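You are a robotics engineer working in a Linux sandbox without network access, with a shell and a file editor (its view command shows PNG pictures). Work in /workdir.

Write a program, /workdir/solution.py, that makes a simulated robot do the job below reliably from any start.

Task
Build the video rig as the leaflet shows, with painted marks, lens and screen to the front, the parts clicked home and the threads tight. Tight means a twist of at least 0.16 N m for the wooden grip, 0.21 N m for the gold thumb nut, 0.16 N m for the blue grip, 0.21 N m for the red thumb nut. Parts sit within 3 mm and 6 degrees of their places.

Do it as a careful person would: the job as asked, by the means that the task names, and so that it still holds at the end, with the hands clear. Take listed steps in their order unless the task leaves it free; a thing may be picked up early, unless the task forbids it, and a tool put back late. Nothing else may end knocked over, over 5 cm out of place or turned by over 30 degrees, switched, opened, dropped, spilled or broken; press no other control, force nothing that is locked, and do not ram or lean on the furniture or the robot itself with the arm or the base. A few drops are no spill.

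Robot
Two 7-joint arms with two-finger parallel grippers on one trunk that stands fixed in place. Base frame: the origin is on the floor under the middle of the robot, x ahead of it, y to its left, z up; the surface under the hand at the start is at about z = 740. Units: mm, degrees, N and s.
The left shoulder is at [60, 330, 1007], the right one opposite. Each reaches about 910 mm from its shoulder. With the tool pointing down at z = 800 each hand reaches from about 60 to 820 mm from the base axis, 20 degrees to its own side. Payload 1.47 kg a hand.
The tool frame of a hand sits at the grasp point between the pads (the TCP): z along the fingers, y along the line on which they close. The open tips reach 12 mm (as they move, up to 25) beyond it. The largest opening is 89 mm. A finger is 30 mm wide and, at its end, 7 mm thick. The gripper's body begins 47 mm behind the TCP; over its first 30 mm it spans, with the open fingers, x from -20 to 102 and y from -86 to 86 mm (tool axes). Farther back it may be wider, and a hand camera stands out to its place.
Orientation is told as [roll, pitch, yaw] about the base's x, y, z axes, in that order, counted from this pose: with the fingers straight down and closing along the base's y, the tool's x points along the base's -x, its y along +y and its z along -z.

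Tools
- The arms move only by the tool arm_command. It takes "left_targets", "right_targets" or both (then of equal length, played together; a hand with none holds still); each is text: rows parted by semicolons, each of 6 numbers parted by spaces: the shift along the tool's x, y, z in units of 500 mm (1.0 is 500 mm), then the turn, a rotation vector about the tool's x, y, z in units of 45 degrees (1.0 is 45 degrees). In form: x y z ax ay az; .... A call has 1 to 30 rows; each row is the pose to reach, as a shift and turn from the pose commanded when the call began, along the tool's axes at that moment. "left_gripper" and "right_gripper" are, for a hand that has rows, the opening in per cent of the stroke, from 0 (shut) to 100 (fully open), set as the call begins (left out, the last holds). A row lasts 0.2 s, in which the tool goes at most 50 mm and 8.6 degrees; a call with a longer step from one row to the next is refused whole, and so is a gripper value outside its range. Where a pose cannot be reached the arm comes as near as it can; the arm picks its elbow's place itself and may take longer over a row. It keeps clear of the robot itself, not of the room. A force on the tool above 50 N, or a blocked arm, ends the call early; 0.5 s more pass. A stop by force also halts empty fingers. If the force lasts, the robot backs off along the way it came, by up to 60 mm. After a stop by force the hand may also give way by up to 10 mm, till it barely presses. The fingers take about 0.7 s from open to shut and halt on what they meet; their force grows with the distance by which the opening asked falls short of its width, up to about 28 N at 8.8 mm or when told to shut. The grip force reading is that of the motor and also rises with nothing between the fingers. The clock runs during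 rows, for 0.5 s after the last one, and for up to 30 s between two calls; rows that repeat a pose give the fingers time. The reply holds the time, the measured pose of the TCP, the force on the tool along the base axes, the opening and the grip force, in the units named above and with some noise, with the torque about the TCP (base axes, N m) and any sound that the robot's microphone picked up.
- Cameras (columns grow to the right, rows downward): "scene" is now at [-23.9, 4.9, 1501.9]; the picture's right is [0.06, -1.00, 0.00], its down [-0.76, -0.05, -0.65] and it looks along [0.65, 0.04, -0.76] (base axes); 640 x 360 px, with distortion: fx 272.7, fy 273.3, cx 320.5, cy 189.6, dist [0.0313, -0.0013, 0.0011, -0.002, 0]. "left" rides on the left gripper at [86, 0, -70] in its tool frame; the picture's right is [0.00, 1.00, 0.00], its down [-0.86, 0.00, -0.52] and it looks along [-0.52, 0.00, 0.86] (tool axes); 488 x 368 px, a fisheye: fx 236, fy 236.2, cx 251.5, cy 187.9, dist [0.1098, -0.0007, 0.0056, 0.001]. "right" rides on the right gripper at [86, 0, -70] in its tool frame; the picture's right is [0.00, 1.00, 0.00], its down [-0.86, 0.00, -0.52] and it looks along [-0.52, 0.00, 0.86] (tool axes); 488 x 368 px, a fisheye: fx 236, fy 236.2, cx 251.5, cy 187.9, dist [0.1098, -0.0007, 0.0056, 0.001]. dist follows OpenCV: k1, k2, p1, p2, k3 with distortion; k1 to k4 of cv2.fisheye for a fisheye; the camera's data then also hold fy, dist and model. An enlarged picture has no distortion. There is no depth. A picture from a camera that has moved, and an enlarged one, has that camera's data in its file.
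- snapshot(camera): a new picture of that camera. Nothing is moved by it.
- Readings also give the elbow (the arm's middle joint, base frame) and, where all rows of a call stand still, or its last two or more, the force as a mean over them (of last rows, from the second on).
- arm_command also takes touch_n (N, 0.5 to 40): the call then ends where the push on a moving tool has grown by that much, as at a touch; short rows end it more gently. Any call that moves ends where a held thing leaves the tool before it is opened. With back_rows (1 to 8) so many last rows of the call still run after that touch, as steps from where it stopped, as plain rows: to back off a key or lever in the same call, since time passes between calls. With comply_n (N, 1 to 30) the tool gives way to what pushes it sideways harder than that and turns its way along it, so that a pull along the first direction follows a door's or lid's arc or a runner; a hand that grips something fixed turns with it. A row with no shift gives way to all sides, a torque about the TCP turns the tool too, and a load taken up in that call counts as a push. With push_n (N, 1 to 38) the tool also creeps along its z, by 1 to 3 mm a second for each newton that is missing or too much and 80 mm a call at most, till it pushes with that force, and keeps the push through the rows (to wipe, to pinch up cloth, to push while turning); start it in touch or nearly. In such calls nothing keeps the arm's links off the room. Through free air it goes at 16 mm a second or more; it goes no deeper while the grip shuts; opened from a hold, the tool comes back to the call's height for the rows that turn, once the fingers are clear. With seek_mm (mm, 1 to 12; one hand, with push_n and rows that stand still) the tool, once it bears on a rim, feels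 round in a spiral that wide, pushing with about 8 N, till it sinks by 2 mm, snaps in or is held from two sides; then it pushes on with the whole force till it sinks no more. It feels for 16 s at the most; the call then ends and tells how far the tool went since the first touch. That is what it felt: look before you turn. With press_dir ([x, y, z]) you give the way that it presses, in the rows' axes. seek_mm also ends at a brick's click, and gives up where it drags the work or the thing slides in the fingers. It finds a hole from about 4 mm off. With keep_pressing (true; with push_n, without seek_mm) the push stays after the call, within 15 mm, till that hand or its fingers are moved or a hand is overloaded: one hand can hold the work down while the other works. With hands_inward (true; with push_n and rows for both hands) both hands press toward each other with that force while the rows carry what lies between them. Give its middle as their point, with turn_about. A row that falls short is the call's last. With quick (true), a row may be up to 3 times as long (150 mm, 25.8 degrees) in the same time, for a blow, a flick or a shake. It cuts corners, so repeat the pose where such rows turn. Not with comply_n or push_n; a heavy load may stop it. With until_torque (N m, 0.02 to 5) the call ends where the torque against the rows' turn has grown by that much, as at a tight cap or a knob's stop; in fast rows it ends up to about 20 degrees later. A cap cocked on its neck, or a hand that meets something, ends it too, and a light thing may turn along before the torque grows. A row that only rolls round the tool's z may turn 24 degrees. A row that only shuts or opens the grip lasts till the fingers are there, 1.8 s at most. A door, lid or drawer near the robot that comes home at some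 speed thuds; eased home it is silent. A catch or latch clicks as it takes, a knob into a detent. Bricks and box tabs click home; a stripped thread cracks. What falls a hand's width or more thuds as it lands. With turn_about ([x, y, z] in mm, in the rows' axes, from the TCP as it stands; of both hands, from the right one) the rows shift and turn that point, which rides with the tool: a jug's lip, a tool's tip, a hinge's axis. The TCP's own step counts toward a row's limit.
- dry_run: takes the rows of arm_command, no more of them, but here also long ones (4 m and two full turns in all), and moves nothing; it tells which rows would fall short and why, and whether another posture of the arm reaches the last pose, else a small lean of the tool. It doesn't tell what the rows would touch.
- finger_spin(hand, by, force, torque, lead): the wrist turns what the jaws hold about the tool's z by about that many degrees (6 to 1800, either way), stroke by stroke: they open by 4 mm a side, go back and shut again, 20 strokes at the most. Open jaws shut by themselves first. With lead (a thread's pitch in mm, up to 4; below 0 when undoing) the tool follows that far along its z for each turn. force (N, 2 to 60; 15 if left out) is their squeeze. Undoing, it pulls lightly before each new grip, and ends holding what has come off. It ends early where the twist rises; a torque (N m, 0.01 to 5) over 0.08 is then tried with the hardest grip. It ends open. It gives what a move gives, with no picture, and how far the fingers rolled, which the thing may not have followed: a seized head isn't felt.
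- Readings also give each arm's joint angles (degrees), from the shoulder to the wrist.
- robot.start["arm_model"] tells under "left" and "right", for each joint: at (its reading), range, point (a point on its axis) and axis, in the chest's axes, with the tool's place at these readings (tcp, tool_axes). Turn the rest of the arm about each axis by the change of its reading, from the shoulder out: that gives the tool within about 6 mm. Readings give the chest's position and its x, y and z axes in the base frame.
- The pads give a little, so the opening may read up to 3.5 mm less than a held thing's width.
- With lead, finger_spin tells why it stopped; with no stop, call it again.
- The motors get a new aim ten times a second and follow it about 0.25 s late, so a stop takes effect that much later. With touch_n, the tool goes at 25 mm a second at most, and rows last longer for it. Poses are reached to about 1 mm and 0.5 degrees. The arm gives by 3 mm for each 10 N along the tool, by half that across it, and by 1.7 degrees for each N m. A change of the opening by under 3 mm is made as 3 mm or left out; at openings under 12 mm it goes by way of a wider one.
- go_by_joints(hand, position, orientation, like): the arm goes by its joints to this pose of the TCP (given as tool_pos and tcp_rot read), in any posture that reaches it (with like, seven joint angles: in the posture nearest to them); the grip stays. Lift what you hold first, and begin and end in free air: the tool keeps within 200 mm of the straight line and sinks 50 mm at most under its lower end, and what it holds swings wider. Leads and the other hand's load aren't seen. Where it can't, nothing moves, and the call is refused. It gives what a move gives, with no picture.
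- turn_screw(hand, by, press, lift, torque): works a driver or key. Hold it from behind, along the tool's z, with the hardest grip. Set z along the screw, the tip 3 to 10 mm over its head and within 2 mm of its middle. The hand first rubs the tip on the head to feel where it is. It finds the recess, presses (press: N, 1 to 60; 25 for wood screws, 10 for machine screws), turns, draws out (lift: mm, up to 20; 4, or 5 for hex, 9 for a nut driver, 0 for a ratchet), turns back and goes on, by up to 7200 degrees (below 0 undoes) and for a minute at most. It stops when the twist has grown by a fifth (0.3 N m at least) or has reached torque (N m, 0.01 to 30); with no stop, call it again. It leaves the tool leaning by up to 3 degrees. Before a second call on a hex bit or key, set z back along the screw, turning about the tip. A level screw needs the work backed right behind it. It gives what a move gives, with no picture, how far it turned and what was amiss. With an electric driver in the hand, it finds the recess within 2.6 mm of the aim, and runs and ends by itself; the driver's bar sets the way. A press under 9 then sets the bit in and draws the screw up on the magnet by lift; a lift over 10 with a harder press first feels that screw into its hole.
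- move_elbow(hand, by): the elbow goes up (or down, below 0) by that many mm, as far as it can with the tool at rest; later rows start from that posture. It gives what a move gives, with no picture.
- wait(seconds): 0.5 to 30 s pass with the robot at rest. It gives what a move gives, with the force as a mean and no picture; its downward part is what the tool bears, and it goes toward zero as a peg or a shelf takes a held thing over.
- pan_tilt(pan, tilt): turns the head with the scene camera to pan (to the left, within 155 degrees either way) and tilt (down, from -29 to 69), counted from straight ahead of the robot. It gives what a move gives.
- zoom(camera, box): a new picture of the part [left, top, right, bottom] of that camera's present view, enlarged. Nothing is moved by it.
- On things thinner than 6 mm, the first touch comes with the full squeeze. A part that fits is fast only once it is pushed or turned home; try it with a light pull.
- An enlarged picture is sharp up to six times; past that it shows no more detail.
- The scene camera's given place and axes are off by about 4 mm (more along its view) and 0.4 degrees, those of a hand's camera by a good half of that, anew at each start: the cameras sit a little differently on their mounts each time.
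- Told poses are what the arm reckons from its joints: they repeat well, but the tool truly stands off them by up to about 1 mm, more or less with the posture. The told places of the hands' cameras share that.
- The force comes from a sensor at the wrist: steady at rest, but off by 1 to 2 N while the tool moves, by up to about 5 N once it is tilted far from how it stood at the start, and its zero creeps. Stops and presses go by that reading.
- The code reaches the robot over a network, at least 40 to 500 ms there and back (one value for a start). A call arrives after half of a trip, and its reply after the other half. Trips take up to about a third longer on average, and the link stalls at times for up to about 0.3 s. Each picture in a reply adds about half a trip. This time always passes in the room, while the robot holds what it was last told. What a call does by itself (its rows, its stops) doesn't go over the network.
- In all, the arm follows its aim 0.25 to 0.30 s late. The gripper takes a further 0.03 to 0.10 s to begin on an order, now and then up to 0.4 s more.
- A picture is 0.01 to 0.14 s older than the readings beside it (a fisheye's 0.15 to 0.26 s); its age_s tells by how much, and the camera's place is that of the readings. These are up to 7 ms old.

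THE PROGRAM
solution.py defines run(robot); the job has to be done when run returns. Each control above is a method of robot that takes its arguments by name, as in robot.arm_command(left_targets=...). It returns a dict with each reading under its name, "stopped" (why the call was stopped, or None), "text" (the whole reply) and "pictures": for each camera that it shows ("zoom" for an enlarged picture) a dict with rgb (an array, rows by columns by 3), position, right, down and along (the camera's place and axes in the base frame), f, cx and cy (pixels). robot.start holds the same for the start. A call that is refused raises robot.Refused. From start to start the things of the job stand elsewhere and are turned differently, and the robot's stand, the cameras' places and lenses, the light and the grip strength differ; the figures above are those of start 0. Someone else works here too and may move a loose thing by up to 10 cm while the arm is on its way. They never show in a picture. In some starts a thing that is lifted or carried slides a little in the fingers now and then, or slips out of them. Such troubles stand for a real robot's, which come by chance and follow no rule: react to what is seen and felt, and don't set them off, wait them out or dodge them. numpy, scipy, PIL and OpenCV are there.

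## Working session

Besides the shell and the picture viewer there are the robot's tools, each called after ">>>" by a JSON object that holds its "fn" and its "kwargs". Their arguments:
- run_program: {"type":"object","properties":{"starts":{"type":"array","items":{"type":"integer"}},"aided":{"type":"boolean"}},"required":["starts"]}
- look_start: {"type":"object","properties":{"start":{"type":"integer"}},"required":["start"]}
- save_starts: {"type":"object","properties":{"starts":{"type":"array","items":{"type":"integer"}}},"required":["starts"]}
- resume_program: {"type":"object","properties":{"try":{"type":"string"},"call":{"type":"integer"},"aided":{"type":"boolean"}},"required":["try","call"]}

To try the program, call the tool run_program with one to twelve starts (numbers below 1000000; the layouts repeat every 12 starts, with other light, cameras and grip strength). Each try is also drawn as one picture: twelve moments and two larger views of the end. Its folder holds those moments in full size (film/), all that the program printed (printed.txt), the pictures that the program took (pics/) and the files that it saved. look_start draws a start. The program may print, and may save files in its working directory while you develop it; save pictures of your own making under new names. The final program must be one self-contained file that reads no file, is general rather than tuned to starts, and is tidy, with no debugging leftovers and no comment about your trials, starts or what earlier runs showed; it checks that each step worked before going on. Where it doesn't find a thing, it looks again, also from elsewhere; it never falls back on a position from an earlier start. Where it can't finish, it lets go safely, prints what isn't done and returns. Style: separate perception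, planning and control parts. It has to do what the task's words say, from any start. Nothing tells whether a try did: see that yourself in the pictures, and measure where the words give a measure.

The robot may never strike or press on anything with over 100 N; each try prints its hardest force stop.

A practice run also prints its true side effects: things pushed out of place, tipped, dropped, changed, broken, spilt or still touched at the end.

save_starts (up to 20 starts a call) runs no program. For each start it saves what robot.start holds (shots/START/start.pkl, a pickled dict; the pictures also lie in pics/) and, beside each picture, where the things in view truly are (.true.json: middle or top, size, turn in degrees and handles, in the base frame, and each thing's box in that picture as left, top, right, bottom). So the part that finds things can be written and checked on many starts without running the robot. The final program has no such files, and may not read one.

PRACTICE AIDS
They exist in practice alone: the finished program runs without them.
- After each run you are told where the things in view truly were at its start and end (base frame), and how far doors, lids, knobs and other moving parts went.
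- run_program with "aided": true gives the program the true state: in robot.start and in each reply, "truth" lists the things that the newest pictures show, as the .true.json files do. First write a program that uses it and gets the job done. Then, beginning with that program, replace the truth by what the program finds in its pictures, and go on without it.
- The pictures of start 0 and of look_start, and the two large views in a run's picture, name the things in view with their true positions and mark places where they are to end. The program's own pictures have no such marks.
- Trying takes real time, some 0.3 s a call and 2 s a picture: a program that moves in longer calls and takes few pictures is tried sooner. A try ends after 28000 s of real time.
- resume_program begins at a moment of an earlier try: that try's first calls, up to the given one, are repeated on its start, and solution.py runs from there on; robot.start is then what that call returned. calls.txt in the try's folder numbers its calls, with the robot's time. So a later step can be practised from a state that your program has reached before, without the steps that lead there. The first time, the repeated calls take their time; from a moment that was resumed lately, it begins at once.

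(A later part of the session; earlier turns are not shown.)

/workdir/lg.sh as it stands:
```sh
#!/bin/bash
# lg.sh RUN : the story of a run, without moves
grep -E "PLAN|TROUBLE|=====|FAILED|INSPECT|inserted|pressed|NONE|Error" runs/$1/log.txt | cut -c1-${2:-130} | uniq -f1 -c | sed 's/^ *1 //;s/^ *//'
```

```bash
cd /workdir && awk '$1>=425' runs/019_start14/log.txt | cut -c1-210 | head -90
```

```text
426  rig 0.71 (594.9 31.2 748.2) -0.2 err(-1.1 0.2 0.7)
426  pair seat-nominal (-0.4 -0.1 -0.2) (0.1 -0.1 0.0) held-seat (0.0 0.3 0.5) (0.2 1.5 -0.2)
426  INSPECT top bar done True sup 0.79 seen 2874 doubt (0.3 0.3 0.2 0.1 0.3 0.0) err(-1.4 0.1 -1.3) [886.0, 909.0]
426 CHECKPOINT 12 t 1004 cpu 213
426 ===== gold thumb nut
426 PLAN gold thumb nut right x 29.4 lean 0/0 to (395.0 -105.0 740.3) cost 5.7 centre (0.0 -0.0 9.6)
427    l r19  (296.4 618.9 1058.0) (0.5 -0.1 -129.8) F (-0.5 -0.2 0.5)  w 33.6
428    r r15 gripper=45.4 (638.6 -261.4 837.1) (0.2 0.3 -173.6) F (-1.4 0.6 -0.2)  w 39.9
430  recheck gold t (638.6 -261.6 755.8) up(0.00 -0.00 1.00) yaw -112 err(-1.4 0.4 0.8) moved(1.0)
431    r r1  (639.3 -261.7 816.1) (0.1 -0.3 -171.9) F (-0.9 0.4 -0.1)  w 39.9
432    r r8 touch_n=4 (638.0 -262.6 778.7) (-0.3 0.1 -172.0) F (-1.3 0.6 0.0)  w 39.9
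433    r r1  (638.5 -261.5 777.6) (0.2 0.1 -172.0) F (-1.1 0.7 -0.3)  w 39.9
434    r r1 gripper=21.8 (638.5 -261.4 777.7) (0.2 0.1 -172.0) F (-1.0 0.7 -0.2)  w 28.8
435    r r4 touch_n=14 (638.7 -261.0 806.0) (0.2 0.1 -172.0) F (-1.1 0.6 -0.7)  w 28.8
436    r r17  (394.6 -105.6 783.6) (-0.1 -0.3 -164.9) F (-1.1 0.7 -0.4)  w 28.8
438  inhand sup 1.00 seen 164 d (0.3 0.0 0.2) (0.0 -0.6 -0.0) doubt (0.4 0.3 0.5 0.7 0.8 0.8) err(-1.2 -0.5 0.5)
439    r r2 touch_n=4 (393.8 -105.1 773.9) (0.2 0.8 -165.0) F (-1.3 0.5 -0.5)  w 28.8
440    r r8 touch_n=2.5 (395.0 -105.2 770.2) (0.2 0.8 -165.0) F (-1.1 0.7 -0.2)  w 28.8 touch5
441    r r1 gripper=45.4 (394.9 -105.2 770.2) (0.2 0.8 -165.0) F (-1.1 0.7 0.0)  w 40.8
442    r r5  (393.8 -105.5 830.5) (0.2 0.9 -165.0) F (-1.4 0.6 -0.1)  w 40.8
442 PLAN gold thumb nut left x 29.4 lean 0/0 final cost 1.6 centre (0.0 -0.0 9.6)
443    r r16  (300.4 -621.0 1058.4) (-0.1 -0.4 129.9) F (-1.3 0.6 -0.1)  w 40.8
444    l r21 gripper=45.4 (395.1 -105.2 829.6) (-0.1 0.3 135.0) F (-0.6 -0.2 0.5)  w 40.5
446  recheck gold t (395.8 -105.1 747.7) up(0.00 -0.00 1.00) yaw -75 err(-1.2 -0.1 0.7) moved(0.2)
447    l r1  (395.7 -105.0 807.5) (0.3 0.0 134.5) F (-0.7 -0.3 0.6)  w 40.5
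448    l r8 touch_n=4 (396.5 -104.6 770.7) (-0.1 -0.3 134.5) F (-0.5 -0.3 0.6)  w 40.5
449    l r1  (395.1 -104.4 769.8) (-0.1 0.4 135.0) F (0.0 0.2 0.3)  w 40.5
450    l r1 gripper=21.8 (395.2 -105.1 769.7) (-0.1 0.5 135.0) F (-0.4 -0.4 0.5)  w 28.8
451    l r4 touch_n=14 (395.6 -105.2 797.6) (-0.1 0.5 135.0) F (-0.4 -0.3 0.2)  w 28.8
452    l r22  (637.3 126.1 953.8) (0.0 0.5 -105.3) F (-0.4 -0.4 0.1)  w 28.8
454  inhand sup 0.99 seen 119 d (-0.1 -0.4 0.3) (-0.2 -0.0 -0.0) doubt (0.4 0.3 0.5 0.7 0.9 0.8) err(-1.0 -0.4 -0.5)
454  rig 0.81 (595.4 31.2 748.2) -0.3 err(-0.6 0.2 0.7)
454  pair seat-nominal (-0.2 -0.3 0.0) (-0.1 0.4 -0.2) held-seat (-3.6 -1.3 28.9) (0.2 -0.7 0.1)
455    l r3  (641.1 127.3 943.7) (-0.7 0.4 -105.3) F (-0.5 -0.4 0.3)  w 28.8
457  inhand sup 0.99 seen 119 d (0.1 -0.5 -0.1) (-0.1 0.0 -0.0) doubt (0.5 0.3 0.5 0.7 0.9 0.8) err(-0.8 -0.9 -0.5)
457  rig 0.81 (595.3 31.1 748.2) -0.2 err(-0.7 0.1 0.7)
457  pair seat-nominal (-0.1 -0.4 0.2) (-0.1 0.4 -0.1) held-seat (-0.4 0.4 18.5) (0.1 -0.0 0.1)
457  insert rise 0 tool at seat (641.5 127.0 925.2)
458    l r1  @(0.9 0.1 15.3) (-0.7 0.4 -105.3) F (-0.3 -0.3 0.3)  w 28.8
459    l r7 touch_n=3 @(-0.2 0.3 7.9) (-0.7 -0.1 -105.3) F (0.2 -0.6 0.8)  w 28.5 touch7
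460    l r8 push_n=4 @(-0.1 0.3 7.8) (-0.6 -0.1 -105.2) F (-1.2 -0.2 3.7) T0.06 -0.01 0.00 w 28.5
461    l r6 push_n=1 @(-0.2 0.3 7.9) (-0.7 -0.1 -105.2) F (-0.1 -0.5 0.6) T0.05 -0.03 -0.01 w 28.5
462    l r1  @(-1.1 0.6 11.2) (-0.6 -0.1 -105.3) F (-0.1 -0.5 0.5)  w 28.5
463    l r1  @(1.4 -0.6 16.4) (-1.2 0.3 -105.3) F (-0.5 -0.5 0.4)  w 28.5
464    l r7 touch_n=3 @(1.8 -0.7 11.6) (-0.7 0.4 -105.3) F (-0.9 -0.6 1.0)  w 28.5 touch5
465    l r8 push_n=4 @(2.0 -0.8 11.6) (-0.7 0.4 -105.3) F (-1.2 -0.4 3.7) T0.08 -0.04 -0.03 w 28.5
466    l r6 push_n=1 @(1.3 -0.7 11.5) (-0.7 0.4 -105.3) F (-1.0 -0.5 0.4) T0.08 -0.08 -0.03 w 28.5
467    l r1  @(1.4 -0.5 15.4) (-0.7 0.4 -105.3) F (-0.4 -0.5 0.6)  w 28.5
468    l r1  @(0.3 0.3 14.7) (-0.7 0.4 -105.3) F (-0.4 -0.7 0.1)  w 28.5
469    l r6 touch_n=3 @(0.4 1.5 11.5) (-0.7 0.4 -105.3) F (-0.3 -0.5 0.8)  w 28.5 touch5
470    l r8 push_n=4 @(-0.2 0.5 8.0) (-0.7 0.3 -105.3) F (-0.3 -3.1 2.4) T0.03 -0.02 -0.02 w 28.5
471    l r6 push_n=1 @(-0.2 0.4 8.0) (-0.8 0.2 -105.6) F (-0.4 1.0 0.7) T0.16 -0.01 0.00 w 28.5
472    l r1  @(-0.3 0.5 8.1) (-0.7 0.1 -105.7) F (1.8 -0.1 -7.0)  w 28.5
473    l r1  @(-2.1 -2.8 13.7) (-1.1 0.0 -105.3) F (-1.6 -2.9 -11.7)  w 28.5
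474    l r6 touch_n=3 @(0.6 1.9 8.3) (-0.6 0.3 -105.5) F (-2.1 -2.6 -9.8)  w 28.5
475    l r8 push_n=4 @(0.5 1.8 8.2) (-0.2 0.5 -105.3) F (-1.2 -1.3 5.2) T0.01 -0.13 -0.03 w 28.5
476    l r6 push_n=1 @(0.2 1.7 8.2) (-0.1 0.7 -105.2) F (2.3 -0.4 3.0) T0.09 -0.15 -0.05 w 28.5
477    l r1  @(0.2 1.7 8.2) (-0.2 0.7 -105.2) F (4.7 -1.1 -2.5)  w 28.5
478    l r1  @(-2.5 1.5 10.2) (-1.2 0.7 -105.3) F (1.2 2.3 -6.9)  w 28.5
479    l r4 touch_n=3 @(-2.1 2.8 8.4) (-1.1 0.5 -105.1) F (2.5 -0.5 -4.0)  w 28.5 touch3
480    l r8 push_n=4 @(-1.8 2.6 8.3) (-1.2 0.8 -105.1) F (-1.0 0.4 3.3) T-0.06 -0.33 -0.02 w 28.5
481    l r6 push_n=1 @(-2.0 2.6 8.3) (-1.2 0.8 -105.1) F (2.1 -0.2 0.3) T-0.05 -0.37 -0.02 w 28.5
482    l r1  @(-2.5 3.0 8.5) (-1.7 0.8 -105.0) F (1.7 -0.6 -4.6)  w 28.5
483    l r2  @(0.8 -1.9 13.8) (-1.3 0.1 -105.6) F (-2.0 -2.8 -11.4)  w 28.5
484    l r6 touch_n=3 @(3.1 1.7 8.9) (-0.4 0.2 -105.6) F (-2.1 0.2 -2.6)  w 27.9 touch6
485    l r8 push_n=4 @(2.8 1.7 8.9) (-0.1 0.3 -105.6) F (0.4 0.0 3.5) T0.15 0.01 -0.03 w 27.9
486    l r6 push_n=1 @(2.8 1.7 8.9) (-0.1 0.3 -105.4) F (0.2 -0.4 1.1) T0.07 -0.11 0.00 w 27.9
487    l r1  @(2.8 1.7 8.9) (-0.1 0.3 -105.4) F (2.3 -1.0 -5.1)  w 27.9
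488    l r1  @(-0.6 0.5 13.4) (-1.0 0.2 -105.4) F (-1.6 -2.6 -11.1)  w 27.9
489    l r6 touch_n=3 @(3.5 3.1 9.2) (-0.4 0.1 -105.4) F (-2.1 1.0 -6.9)  w 27.9
490    l r8 push_n=4 @(3.2 3.1 9.1) (-0.1 0.3 -105.4) F (-0.1 -0.7 4.7) T0.03 -0.05 -0.01 w 27.9
491    l r6 push_n=1 @(3.1 3.1 9.1) (0.0 0.4 -105.4) F (1.0 -0.1 3.5) T0.06 -0.06 -0.03 w 27.9
492    l r1  @(3.0 3.2 9.1) (0.0 0.4 -105.4) F (4.1 -1.0 -2.0)  w 27.9
493    l r1  @(-1.5 4.1 10.7) (-1.2 0.5 -105.2) F (1.3 2.0 -7.3)  w 27.9
494    l r4 touch_n=3 @(-1.5 5.1 9.4) (-1.2 0.3 -105.2) F (0.2 0.6 -0.2)  w 28.5 touch3
495    l r8 push_n=4 @(-1.6 5.1 9.3) (-1.2 0.5 -105.2) F (0.5 -0.6 4.4) T-0.03 -0.20 -0.03 w 28.5
496    l r6 push_n=1 @(-1.4 5.1 9.3) (-1.4 0.6 -105.2) F (-0.8 -1.0 0.6) T-0.05 -0.23 -0.06 w 28.5
497    l r1  @(-1.5 5.1 9.4) (-1.5 0.6 -105.2) F (0.9 -1.2 -7.0)  w 28.5
498    l r1  @(-1.6 1.3 14.9) (-1.1 0.3 -105.2) F (-0.3 0.0 -9.2)  w 27.9
499    l r6 touch_n=3 @(-0.6 3.4 11.2) (-0.8 0.4 -105.1) F (0.3 2.7 -6.4)  w 27.9 touch6
500    l r8 push_n=4 @(-0.4 4.7 9.7) (-0.5 0.2 -105.1) F (0.8 0.3 4.7) T0.17 -0.16 -0.04 w 27.9
501    l r6 push_n=1 @(-0.2 4.7 9.7) (-0.8 0.1 -105.1) F (0.2 0.0 3.3) T0.11 -0.24 -0.02 w 27.9
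502    l r1  @(-0.3 4.7 9.7) (-0.9 0.1 -105.1) F (2.5 -0.7 -1.7)  w 27.9
503    l r2  @(-1.8 3.6 11.1) (-1.3 0.9 -105.3) F (2.2 4.7 -5.3)  w 27.9
504    l r5 touch_n=3 @(-1.4 4.4 9.9) (-1.2 1.0 -105.2) F (1.6 0.8 -1.6)  w 27.9 touch3
505    l r8 push_n=4 @(-1.2 4.4 9.8) (-1.3 1.1 -105.3) F (0.1 -0.4 3.6) T0.00 -0.25 -0.03 w 27.9
506    l r6 push_n=1 @(-1.0 4.4 9.8) (-1.5 1.1 -105.3) F (-1.3 -0.8 0.8) T-0.07 -0.34 -0.06 w 28.5
507    l r1  @(-1.1 4.4 9.9) (-1.7 1.2 -105.3) F (0.5 -1.2 -6.9)  w 28.5
508    l r2  @(0.9 -0.4 15.6) (-1.0 0.1 -105.2) F (0.2 0.8 -8.5)  w 27.9
509    l r7 touch_n=3 @(1.8 1.3 12.3) (-0.6 0.4 -104.9) F (-0.1 3.2 -5.8)  w 27.9 touch5
```

```bash
cd /workdir && ./lg.sh 019_start16; cat dbg.py; cat p2.py | head -40
```

```text
59 PLAN top bar right y 22.0 lean 0/0 to (425.0 -15.0 742.2) cost 4.7 centre (-0.0 -161.0 18.0)
86 ===== filter holder
90 PLAN filter holder left y 10.0 lean 45/45 to (410.0 435.0 742.2) cost 6.2 centre (20.5 32.9 44.0)
105 PLAN filter holder left y 75.8 lean 0/0 final cost 0.7 centre (-0.0 0.0 63.5)
128  inserted True height 1.6
132  INSPECT filter holder done True sup 0.76 seen 2159 doubt (0.3 0.3 0.2 0.1 0.1 0.1) err(-0.6 -1.9 2.2) [761.0, 840.0]
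132 ===== release plate
135 TROUBLE in plan : no grasp is free
135 PLAN camera left x 39.8 lean 0/0 to (355.4 -15.0 742.2) cost 7.0 centre (0.0 -42.0 50.9)
144 TROUBLE in travel : it slipped out of the fingers
145 TROUBLE in plan : no grasp is free
145 PLAN camera left x 39.8 lean 0/0 to (355.4 75.0 742.2) cost 6.9 centre (0.0 -42.0 50.9)
2 148  recheck NONE 
182 TROUBLE in search : it is nowhere to be seen
5 182 TROUBLE in plan : no grasp is free
182 TROUBLE in persist : no grasp is free
182 FAILED release plate no grasp is free
182 ===== purple filter
182 PLAN purple filter left y 25.5 lean 15/15 final cost 2.0 centre (0.1 0.0 84.9)
207  inserted False height -0.4
222  pressed False
224  INSPECT purple filter done False sup 0.97 seen 712 doubt (0.3 0.4 0.3 0.2 0.1 0.2) err(-0.1 -1.0 0.9) [769.0, 861.0]
224 ===== yellow filter
224 PLAN yellow filter left y 63.6 lean 15/15 final cost 2.5 centre (0.0 0.0 63.9)
241  inserted False height 20.0
256  pressed False
258  INSPECT yellow filter done False sup 0.98 seen 594 doubt (0.4 0.4 0.3 0.2 0.2 0.2) err(0.4 -1.5 1.0) [769.0, 861.0]
258 ===== lens hood
258 PLAN lens hood right y 63.6 lean 45/39 to (297.8 0.0 742.5) cost 7.2 centre (0.3 0.0 42.0)
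274 PLAN lens hood right x 4.8 lean 6/0 final cost 2.0 centre (0.0 0.0 81.0)
294  inserted False height 6.7
309  pressed False
313 TROUBLE in find_rig : the rig is not where it was
342  recheck NONE 
342 TROUBLE in search : it is nowhere to be seen
369  recheck NONE 
369 TROUBLE in search : it is nowhere to be seen
396  recheck NONE 
396 TROUBLE in search : it is nowhere to be seen
423  recheck NONE 
423 TROUBLE in search : it is nowhere to be seen
450  recheck NONE 
450 TROUBLE in search : it is nowhere to be seen
450 FAILED lens hood it is nowhere to be seen
450 ===== wooden grip
450 PLAN wooden grip right x 29.8 lean 45/45 to (320.0 105.0 742.2) cost 8.2 centre (0.0 -0.5 53.5)
453 PLAN wooden grip right x 29.8 lean 31/60 to (320.0 105.0 742.2) cost 8.5 centre (0.0 -0.6 64.0)
473 PLAN wooden grip left x 29.8 lean 0/0 final cost 2.0 centre (0.0 0.0 103.5)
487 TROUBLE in find_rig : the rig is not where it was
498 PLAN wooden grip left x 29.8 lean 46/45 to (380.0 360.0 742.2) cost 8.7 centre (0.0 0.8 46.7)
514 PLAN wooden grip left x 29.8 lean 1/0 final cost 2.0 centre (0.0 0.0 103.5)
525 TROUBLE in aim : it cannot be lined up in this grasp
533 PLAN wooden grip left x 29.8 lean 0/0 final cost 2.1 centre (0.0 0.0 103.5)
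551  inserted False height 6.9
560  INSPECT wooden grip done True sup 0.54 seen 680 doubt (0.4 0.3 0.5 0.1 0.2 1.8) err(-0.2 -1.9 1.5) [761.0, 907.0]
560 ===== blue grip
560 PLAN blue grip right x 29.8 lean 45/45 to (320.0 0.0 742.2) cost 8.8 centre (0.0 0.8 46.7)
576 PLAN blue grip right x 29.8 lean 0/0 final cost 2.0 centre (0.0 0.0 103.5)
577 TROUBLE in travel : the hand did not get there (None)
578 PLAN blue grip right x 29.8 lean 0/0 final cost 2.0 centre (0.0 0.0 103.5)
579 TROUBLE in travel : the hand did not get there (None)
580 PLAN blue grip right x 29.8 lean 0/0 final cost 2.0 centre (0.0 0.0 103.5)
581 TROUBLE in travel : the hand did not get there (None)
582 PLAN blue grip right x 29.8 lean 0/0 final cost 2.0 centre (0.0 0.0 103.5)
583 TROUBLE in travel : the hand did not get there (None)
584 PLAN blue grip right x 29.8 lean 0/0 final cost 2.1 centre (0.0 0.0 103.5)
585 TROUBLE in travel : the hand did not get there (None)
586 PLAN blue grip right x 29.8 lean 0/0 final cost 2.1 centre (0.0 0.0 103.5)
587 TROUBLE in travel : the hand did not get there (None)
588 FAILED blue grip the hand did not get there (None)
import os,sys
os.makedirs('/tmp/w',exist_ok=True);_c=os.getcwd();os.chdir('/tmp/w')
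from devrun import *
os.chdir(_c)
def show(pics,things,others=(),fn='v/a.jpg',s=1.0,reach=.8):
    ims=[]
    for p in pics:
        im=cv2.resize((255*(p.rgb/255.)**.65).astype(np.uint8),None,fx=s,fy=s,interpolation=cv2.INTER_CUBIC)
        for t in things:
            pts,al,ln=model_lines(t,p,[o for o in list(things)+list(others) if o is not t])
            if not len(pts):continue
            px,gr=p.project(pts);n=unit(np.cross(pts-p.eye,al))@p.pose[:3,:2]
            off,st=p.nearest_edges(px,unit(n),max(2,int(np.ceil(reach/gr.mean()))))
            for q,o,w,g in zip(px,off,st,gr):
                cv2.circle(im,tuple(np.round(((q+.5)*s-.5)*8).astype(int)),10,(0,255,0) if w>.4 and abs(o*g)<.4+.5*g else (255,0,255),-1,cv2.LINE_AA,3)
        ims.append(im)
    H=max(i.shape[0] for i in ims)
    cv2.imwrite(fn,np.hstack([np.pad(i,((0,H-i.shape[0]),(0,0),(0,0))) for i in ims])[...,::-1],[1,92])
from dd import *
def scene_of(s):
    K=found(s);G,C=pickle.load(open(f'v/ground{s}.pkl','rb'));B=K[0].pose
    return Scene(G,{PLATE:K[0]},{t.part:t for t in K[2:]},[K[1]],C,shifted(B,[592-B[0,3],0,0]))
def desc(tr,part):
    a,b=tr.source@tr.grasp.pose,tr.target@tr.grasp.pose
    return '%s%s%.0f %.0f/%.0f'%(tr.hand[0],'xyz'[np.abs(tr.grasp.pose[:3,1]).argmax()],tr.grasp.width,lean(a),lean(b))
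def go(sc,part,stop=None):
    o=[];t=time.time()
    for k in range(4):
        tr=Regrasps(sc.loose[part],sc).first_transfer(stop)
        if tr is None:o.append('NONE');break
        o.append(desc(tr,part)+(' (%.1f)'%tr.cost if k==0 else ''))
        g=tr.grasp
        try:route(tr.hand,shifted(tr.source@g.pose,LIFT*Z),shifted(tr.target@g.pose,(part.entry+HOVER if tr.final else 15)*Z),sc.obstacles(part),g.width,Thing(part,inv(g.pose)))
        except Trouble:o.append('NOROUTE')
        try:route(tr.hand,upright_tool((300,620*SIDE[tr.hand],1060),180+50*SIDE[tr.hand]),backed(tr.source@g.pose,STANDOFF),sc.obstacles(),min(89,g.width+11))
        except Trouble:o.append('NOAPPROACH')
        if tr.final:break
        sc.loose[part]=Thing(part,tr.target)
        if stop:break
    return '%s:%s%s'%(part.name.replace(' ','')[:6],'>'.join(o),' %.0fs'%(time.time()-t) if time.time()-t>4 else '')
if __name__=='__main__':
  for s in map(int,sys.argv[1:]):
    sc=scene_of(s);o=[];t0=time.time()
    def clear(bar):
        for p,t in list(sc.loose.items()):
            if in_the_way(t.skin,sc,bar).any() and not(bar and p.name=='top bar'):o.append('*'+go(sc,p,[d for d,l in p.faces if l>10]))
    clear(False);sc.move_rig(sc.site@inv(sc.rig[PLATE].pose))
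    for p in KIT:
        if p.name=='top bar':clear(True)
        o.append(go(sc,p));sc.rig[p]=Thing(p,sc.seat(p));del sc.loose[p]
    print(s,'%.0fs'%(time.time()-t0),' | '.join(o),flush=True)
```

```bash
cd /workdir && awk '($1>=560 && $1<=579) || ($1>=133 && $1<=150) || ($1>=483&&$1<=490)' runs/019_start16/log.txt | cut -c1-230
```

```text
133    l r27 gripper=100.0 (529.4 178.3 854.0) (-27.9 -28.9 32.9) F (0.2 -0.1 0.1)  w 88.8
135  recheck releas (601.0 149.0 759.2) up(-0.00 0.00 1.00) yaw -0 err(1.0 -1.0 1.2) moved(0.8)
135  facing (0.9 0.0) sure
135 TROUBLE in plan : no grasp is free
135 PLAN camera left x 39.8 lean 0/0 to (355.4 -15.0 742.2) cost 7.0 centre (0.0 -42.0 50.9)
136    l r14 gripper=57.1 (690.8 161.6 869.0) (0.0 0.3 89.8) F (-0.2 -0.1 0.0)  w 50.8
138  recheck camera (669.9 203.8 792.8) up(0.00 0.00 1.00) yaw -0 err(-0.1 -1.2 1.7) moved(0.3)
139    l r1  (689.4 161.1 848.4) (-0.2 -0.4 89.8) F (0.0 -0.1 -0.1)  w 50.8
140    l r8 touch_n=4 (690.8 161.9 810.9) (-0.2 -0.3 89.8) F (0.2 0.1 -0.1)  w 50.8
141    l r1  (689.3 161.9 809.8) (-0.2 0.1 89.8) F (0.2 -0.3 0.2)  w 50.8
142    l r1 gripper=33.5 (689.6 161.6 810.2) (-0.3 0.2 89.8) F (0.7 -0.5 0.5)  w 39.9
143    l r4 touch_n=14 (689.9 161.5 837.4) (-0.3 0.1 89.8) F (0.4 -0.2 -2.8)  w 39.9
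144    l r19  (486.7 29.3 917.4) (0.0 0.0 90.1) F (0.0 0.0 0.2)  w 30.0 stopped in row 10 (left hand): the held thing left the tool; the commanded pose is now the measured one
144 TROUBLE in travel : it slipped out of the fingers
145    l r3  (487.3 29.4 963.0) (0.1 0.1 89.9) F (0.0 0.1 0.1)  w 30.0
145 TROUBLE in plan : no grasp is free
145 PLAN camera left x 39.8 lean 0/0 to (355.4 75.0 742.2) cost 6.9 centre (0.0 -42.0 50.9)
146    l r6 gripper=57.1 (486.5 28.8 976.7) (0.0 -0.3 90.0) F (0.4 0.1 0.3)  w 50.8
148  recheck NONE 
149    l r11 gripper=100.0 (413.7 51.5 1019.3) (0.5 -5.9 20.2) F (0.2 -0.1 -0.2)  w 88.8
483    l r16  (637.2 77.6 913.3) (-0.2 0.2 -104.8) F (0.0 -0.6 -0.7)  w 30.0
485  inhand sup 0.55 seen 259 d (-22.3 -0.2 -3.6) (-0.3 -36.2 -0.1) doubt (0.6 0.3 0.7 0.6 0.5 0.7) err(-0.3 -6.7 -4.1)
485  rig 0.17 (466.2 -83.4 750.2) 3.0 err(-130.8 -60.4 2.7)
487 TROUBLE in find_rig : the rig is not where it was
488    l r3 touch_n=14 (637.5 77.6 933.9) (-0.2 0.3 -104.9) F (0.4 -0.5 -1.1)  w 30.0
489    l r8  (680.4 231.3 886.2) (-0.5 36.0 -90.2) F (0.2 -0.4 -1.4)  w 29.0
560  rig 0.61 (597.3 -25.4 750.2) -0.7 err(0.3 -2.4 2.7)
560  pair seat-nominal (0.1 0.6 0.0) (-0.2 0.0 -0.1) held-seat (-0.8 -0.2 0.3) (-0.1 -0.0 0.2)
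560  INSPECT wooden grip done True sup 0.54 seen 680 doubt (0.4 0.3 0.5 0.1 0.2 1.8) err(-0.2 -1.9 1.5) [761.0, 907.0]
560 CHECKPOINT 10 t 1266 cpu 248
560 ===== blue grip
560 PLAN blue grip right x 29.8 lean 45/45 to (320.0 0.0 742.2) cost 8.8 centre (0.0 0.8 46.7)
561    l r20  (298.6 620.0 1058.6) (0.0 -0.1 -129.8) F (0.3 -0.4 0.3)  w 44.9
562    r r20 gripper=45.8 (743.4 -193.1 827.0) (3.6 45.2 157.2) F (-0.8 0.8 0.8)  w 40.9
564  recheck blue g (764.3 -204.2 766.1) up(-0.77 0.64 0.03) yaw 156 err(1.4 -4.4 2.9) moved(2.9)
565    r r1  (761.8 -194.6 813.8) (13.1 42.2 163.8) F (-0.9 0.2 1.0)  w 40.9
566    r r8 touch_n=4 (782.6 -209.1 786.2) (12.9 42.7 163.6) F (-0.9 0.8 0.9)  w 40.9
567    r r1 gripper=22.2 (782.6 -209.1 786.3) (12.8 42.7 163.0) F (-1.0 0.6 0.8)  w 30.0
568    r r4 touch_n=14 (782.2 -208.4 814.4) (12.8 42.8 163.1) F (-0.5 0.8 -0.4)  w 30.0
569    r r30  (308.5 15.9 811.6) (-0.2 -44.9 -59.7) F (-0.8 0.4 -0.7)  w 29.7
570    r r1  (308.6 15.8 811.7) (-0.2 -44.9 -59.7) F (-0.6 0.6 -0.8)  w 29.7
572  inhand sup 0.91 seen 115 d (0.2 0.0 -2.0) (-0.8 -1.7 0.4) doubt (1.7 0.3 2.1 0.6 2.4 0.7) err(-2.4 4.9 1.8)
573    r r2 touch_n=4 (311.0 17.6 800.9) (-1.0 -43.1 -59.7) F (-1.1 0.4 -0.8)  w 29.7
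574    r r8 touch_n=2.5 (309.6 17.1 796.7) (-1.4 -43.6 -59.4) F (-0.6 1.0 0.3)  w 29.7 touch6
575    r r1 gripper=45.8 (309.6 17.0 796.7) (-1.3 -43.6 -59.4) F (-0.6 0.8 0.1)  w 40.9
576    r r5  (290.0 53.5 840.5) (-1.3 -43.5 -59.4) F (-0.8 0.8 -0.1)  w 40.9
576 PLAN blue grip right x 29.8 lean 0/0 final cost 2.0 centre (0.0 0.0 103.5)
577    r r22 gripper=45.8 (290.1 53.5 890.6) (-1.3 -43.5 -59.4) F (-0.7 0.9 -0.2)  w 40.9 right hand out of reach, approached as far as the arm can: row 2 (row 2: the arm would meet the other arm; sho
577 TROUBLE in travel : the hand did not get there (None)
578    r r3  (290.1 53.5 890.3) (-1.3 -43.6 -59.4) F (-0.6 0.9 -0.4)  w 40.9 right hand out of reach, approached as far as the arm can: row 1 (row 1: the arm would meet the other arm; sho
578 PLAN blue grip right x 29.8 lean 0/0 final cost 2.0 centre (0.0 0.0 103.5)
579    r r17 gripper=45.8 (290.1 53.5 890.3) (-1.3 -43.6 -59.4) F (-0.6 0.9 -0.4)  w 40.9 right hand out of reach, approached as far as the arm can: row 1 (row 1: the arm would meet the other arm; sho
579 TROUBLE in travel : the hand did not get there (None)
```

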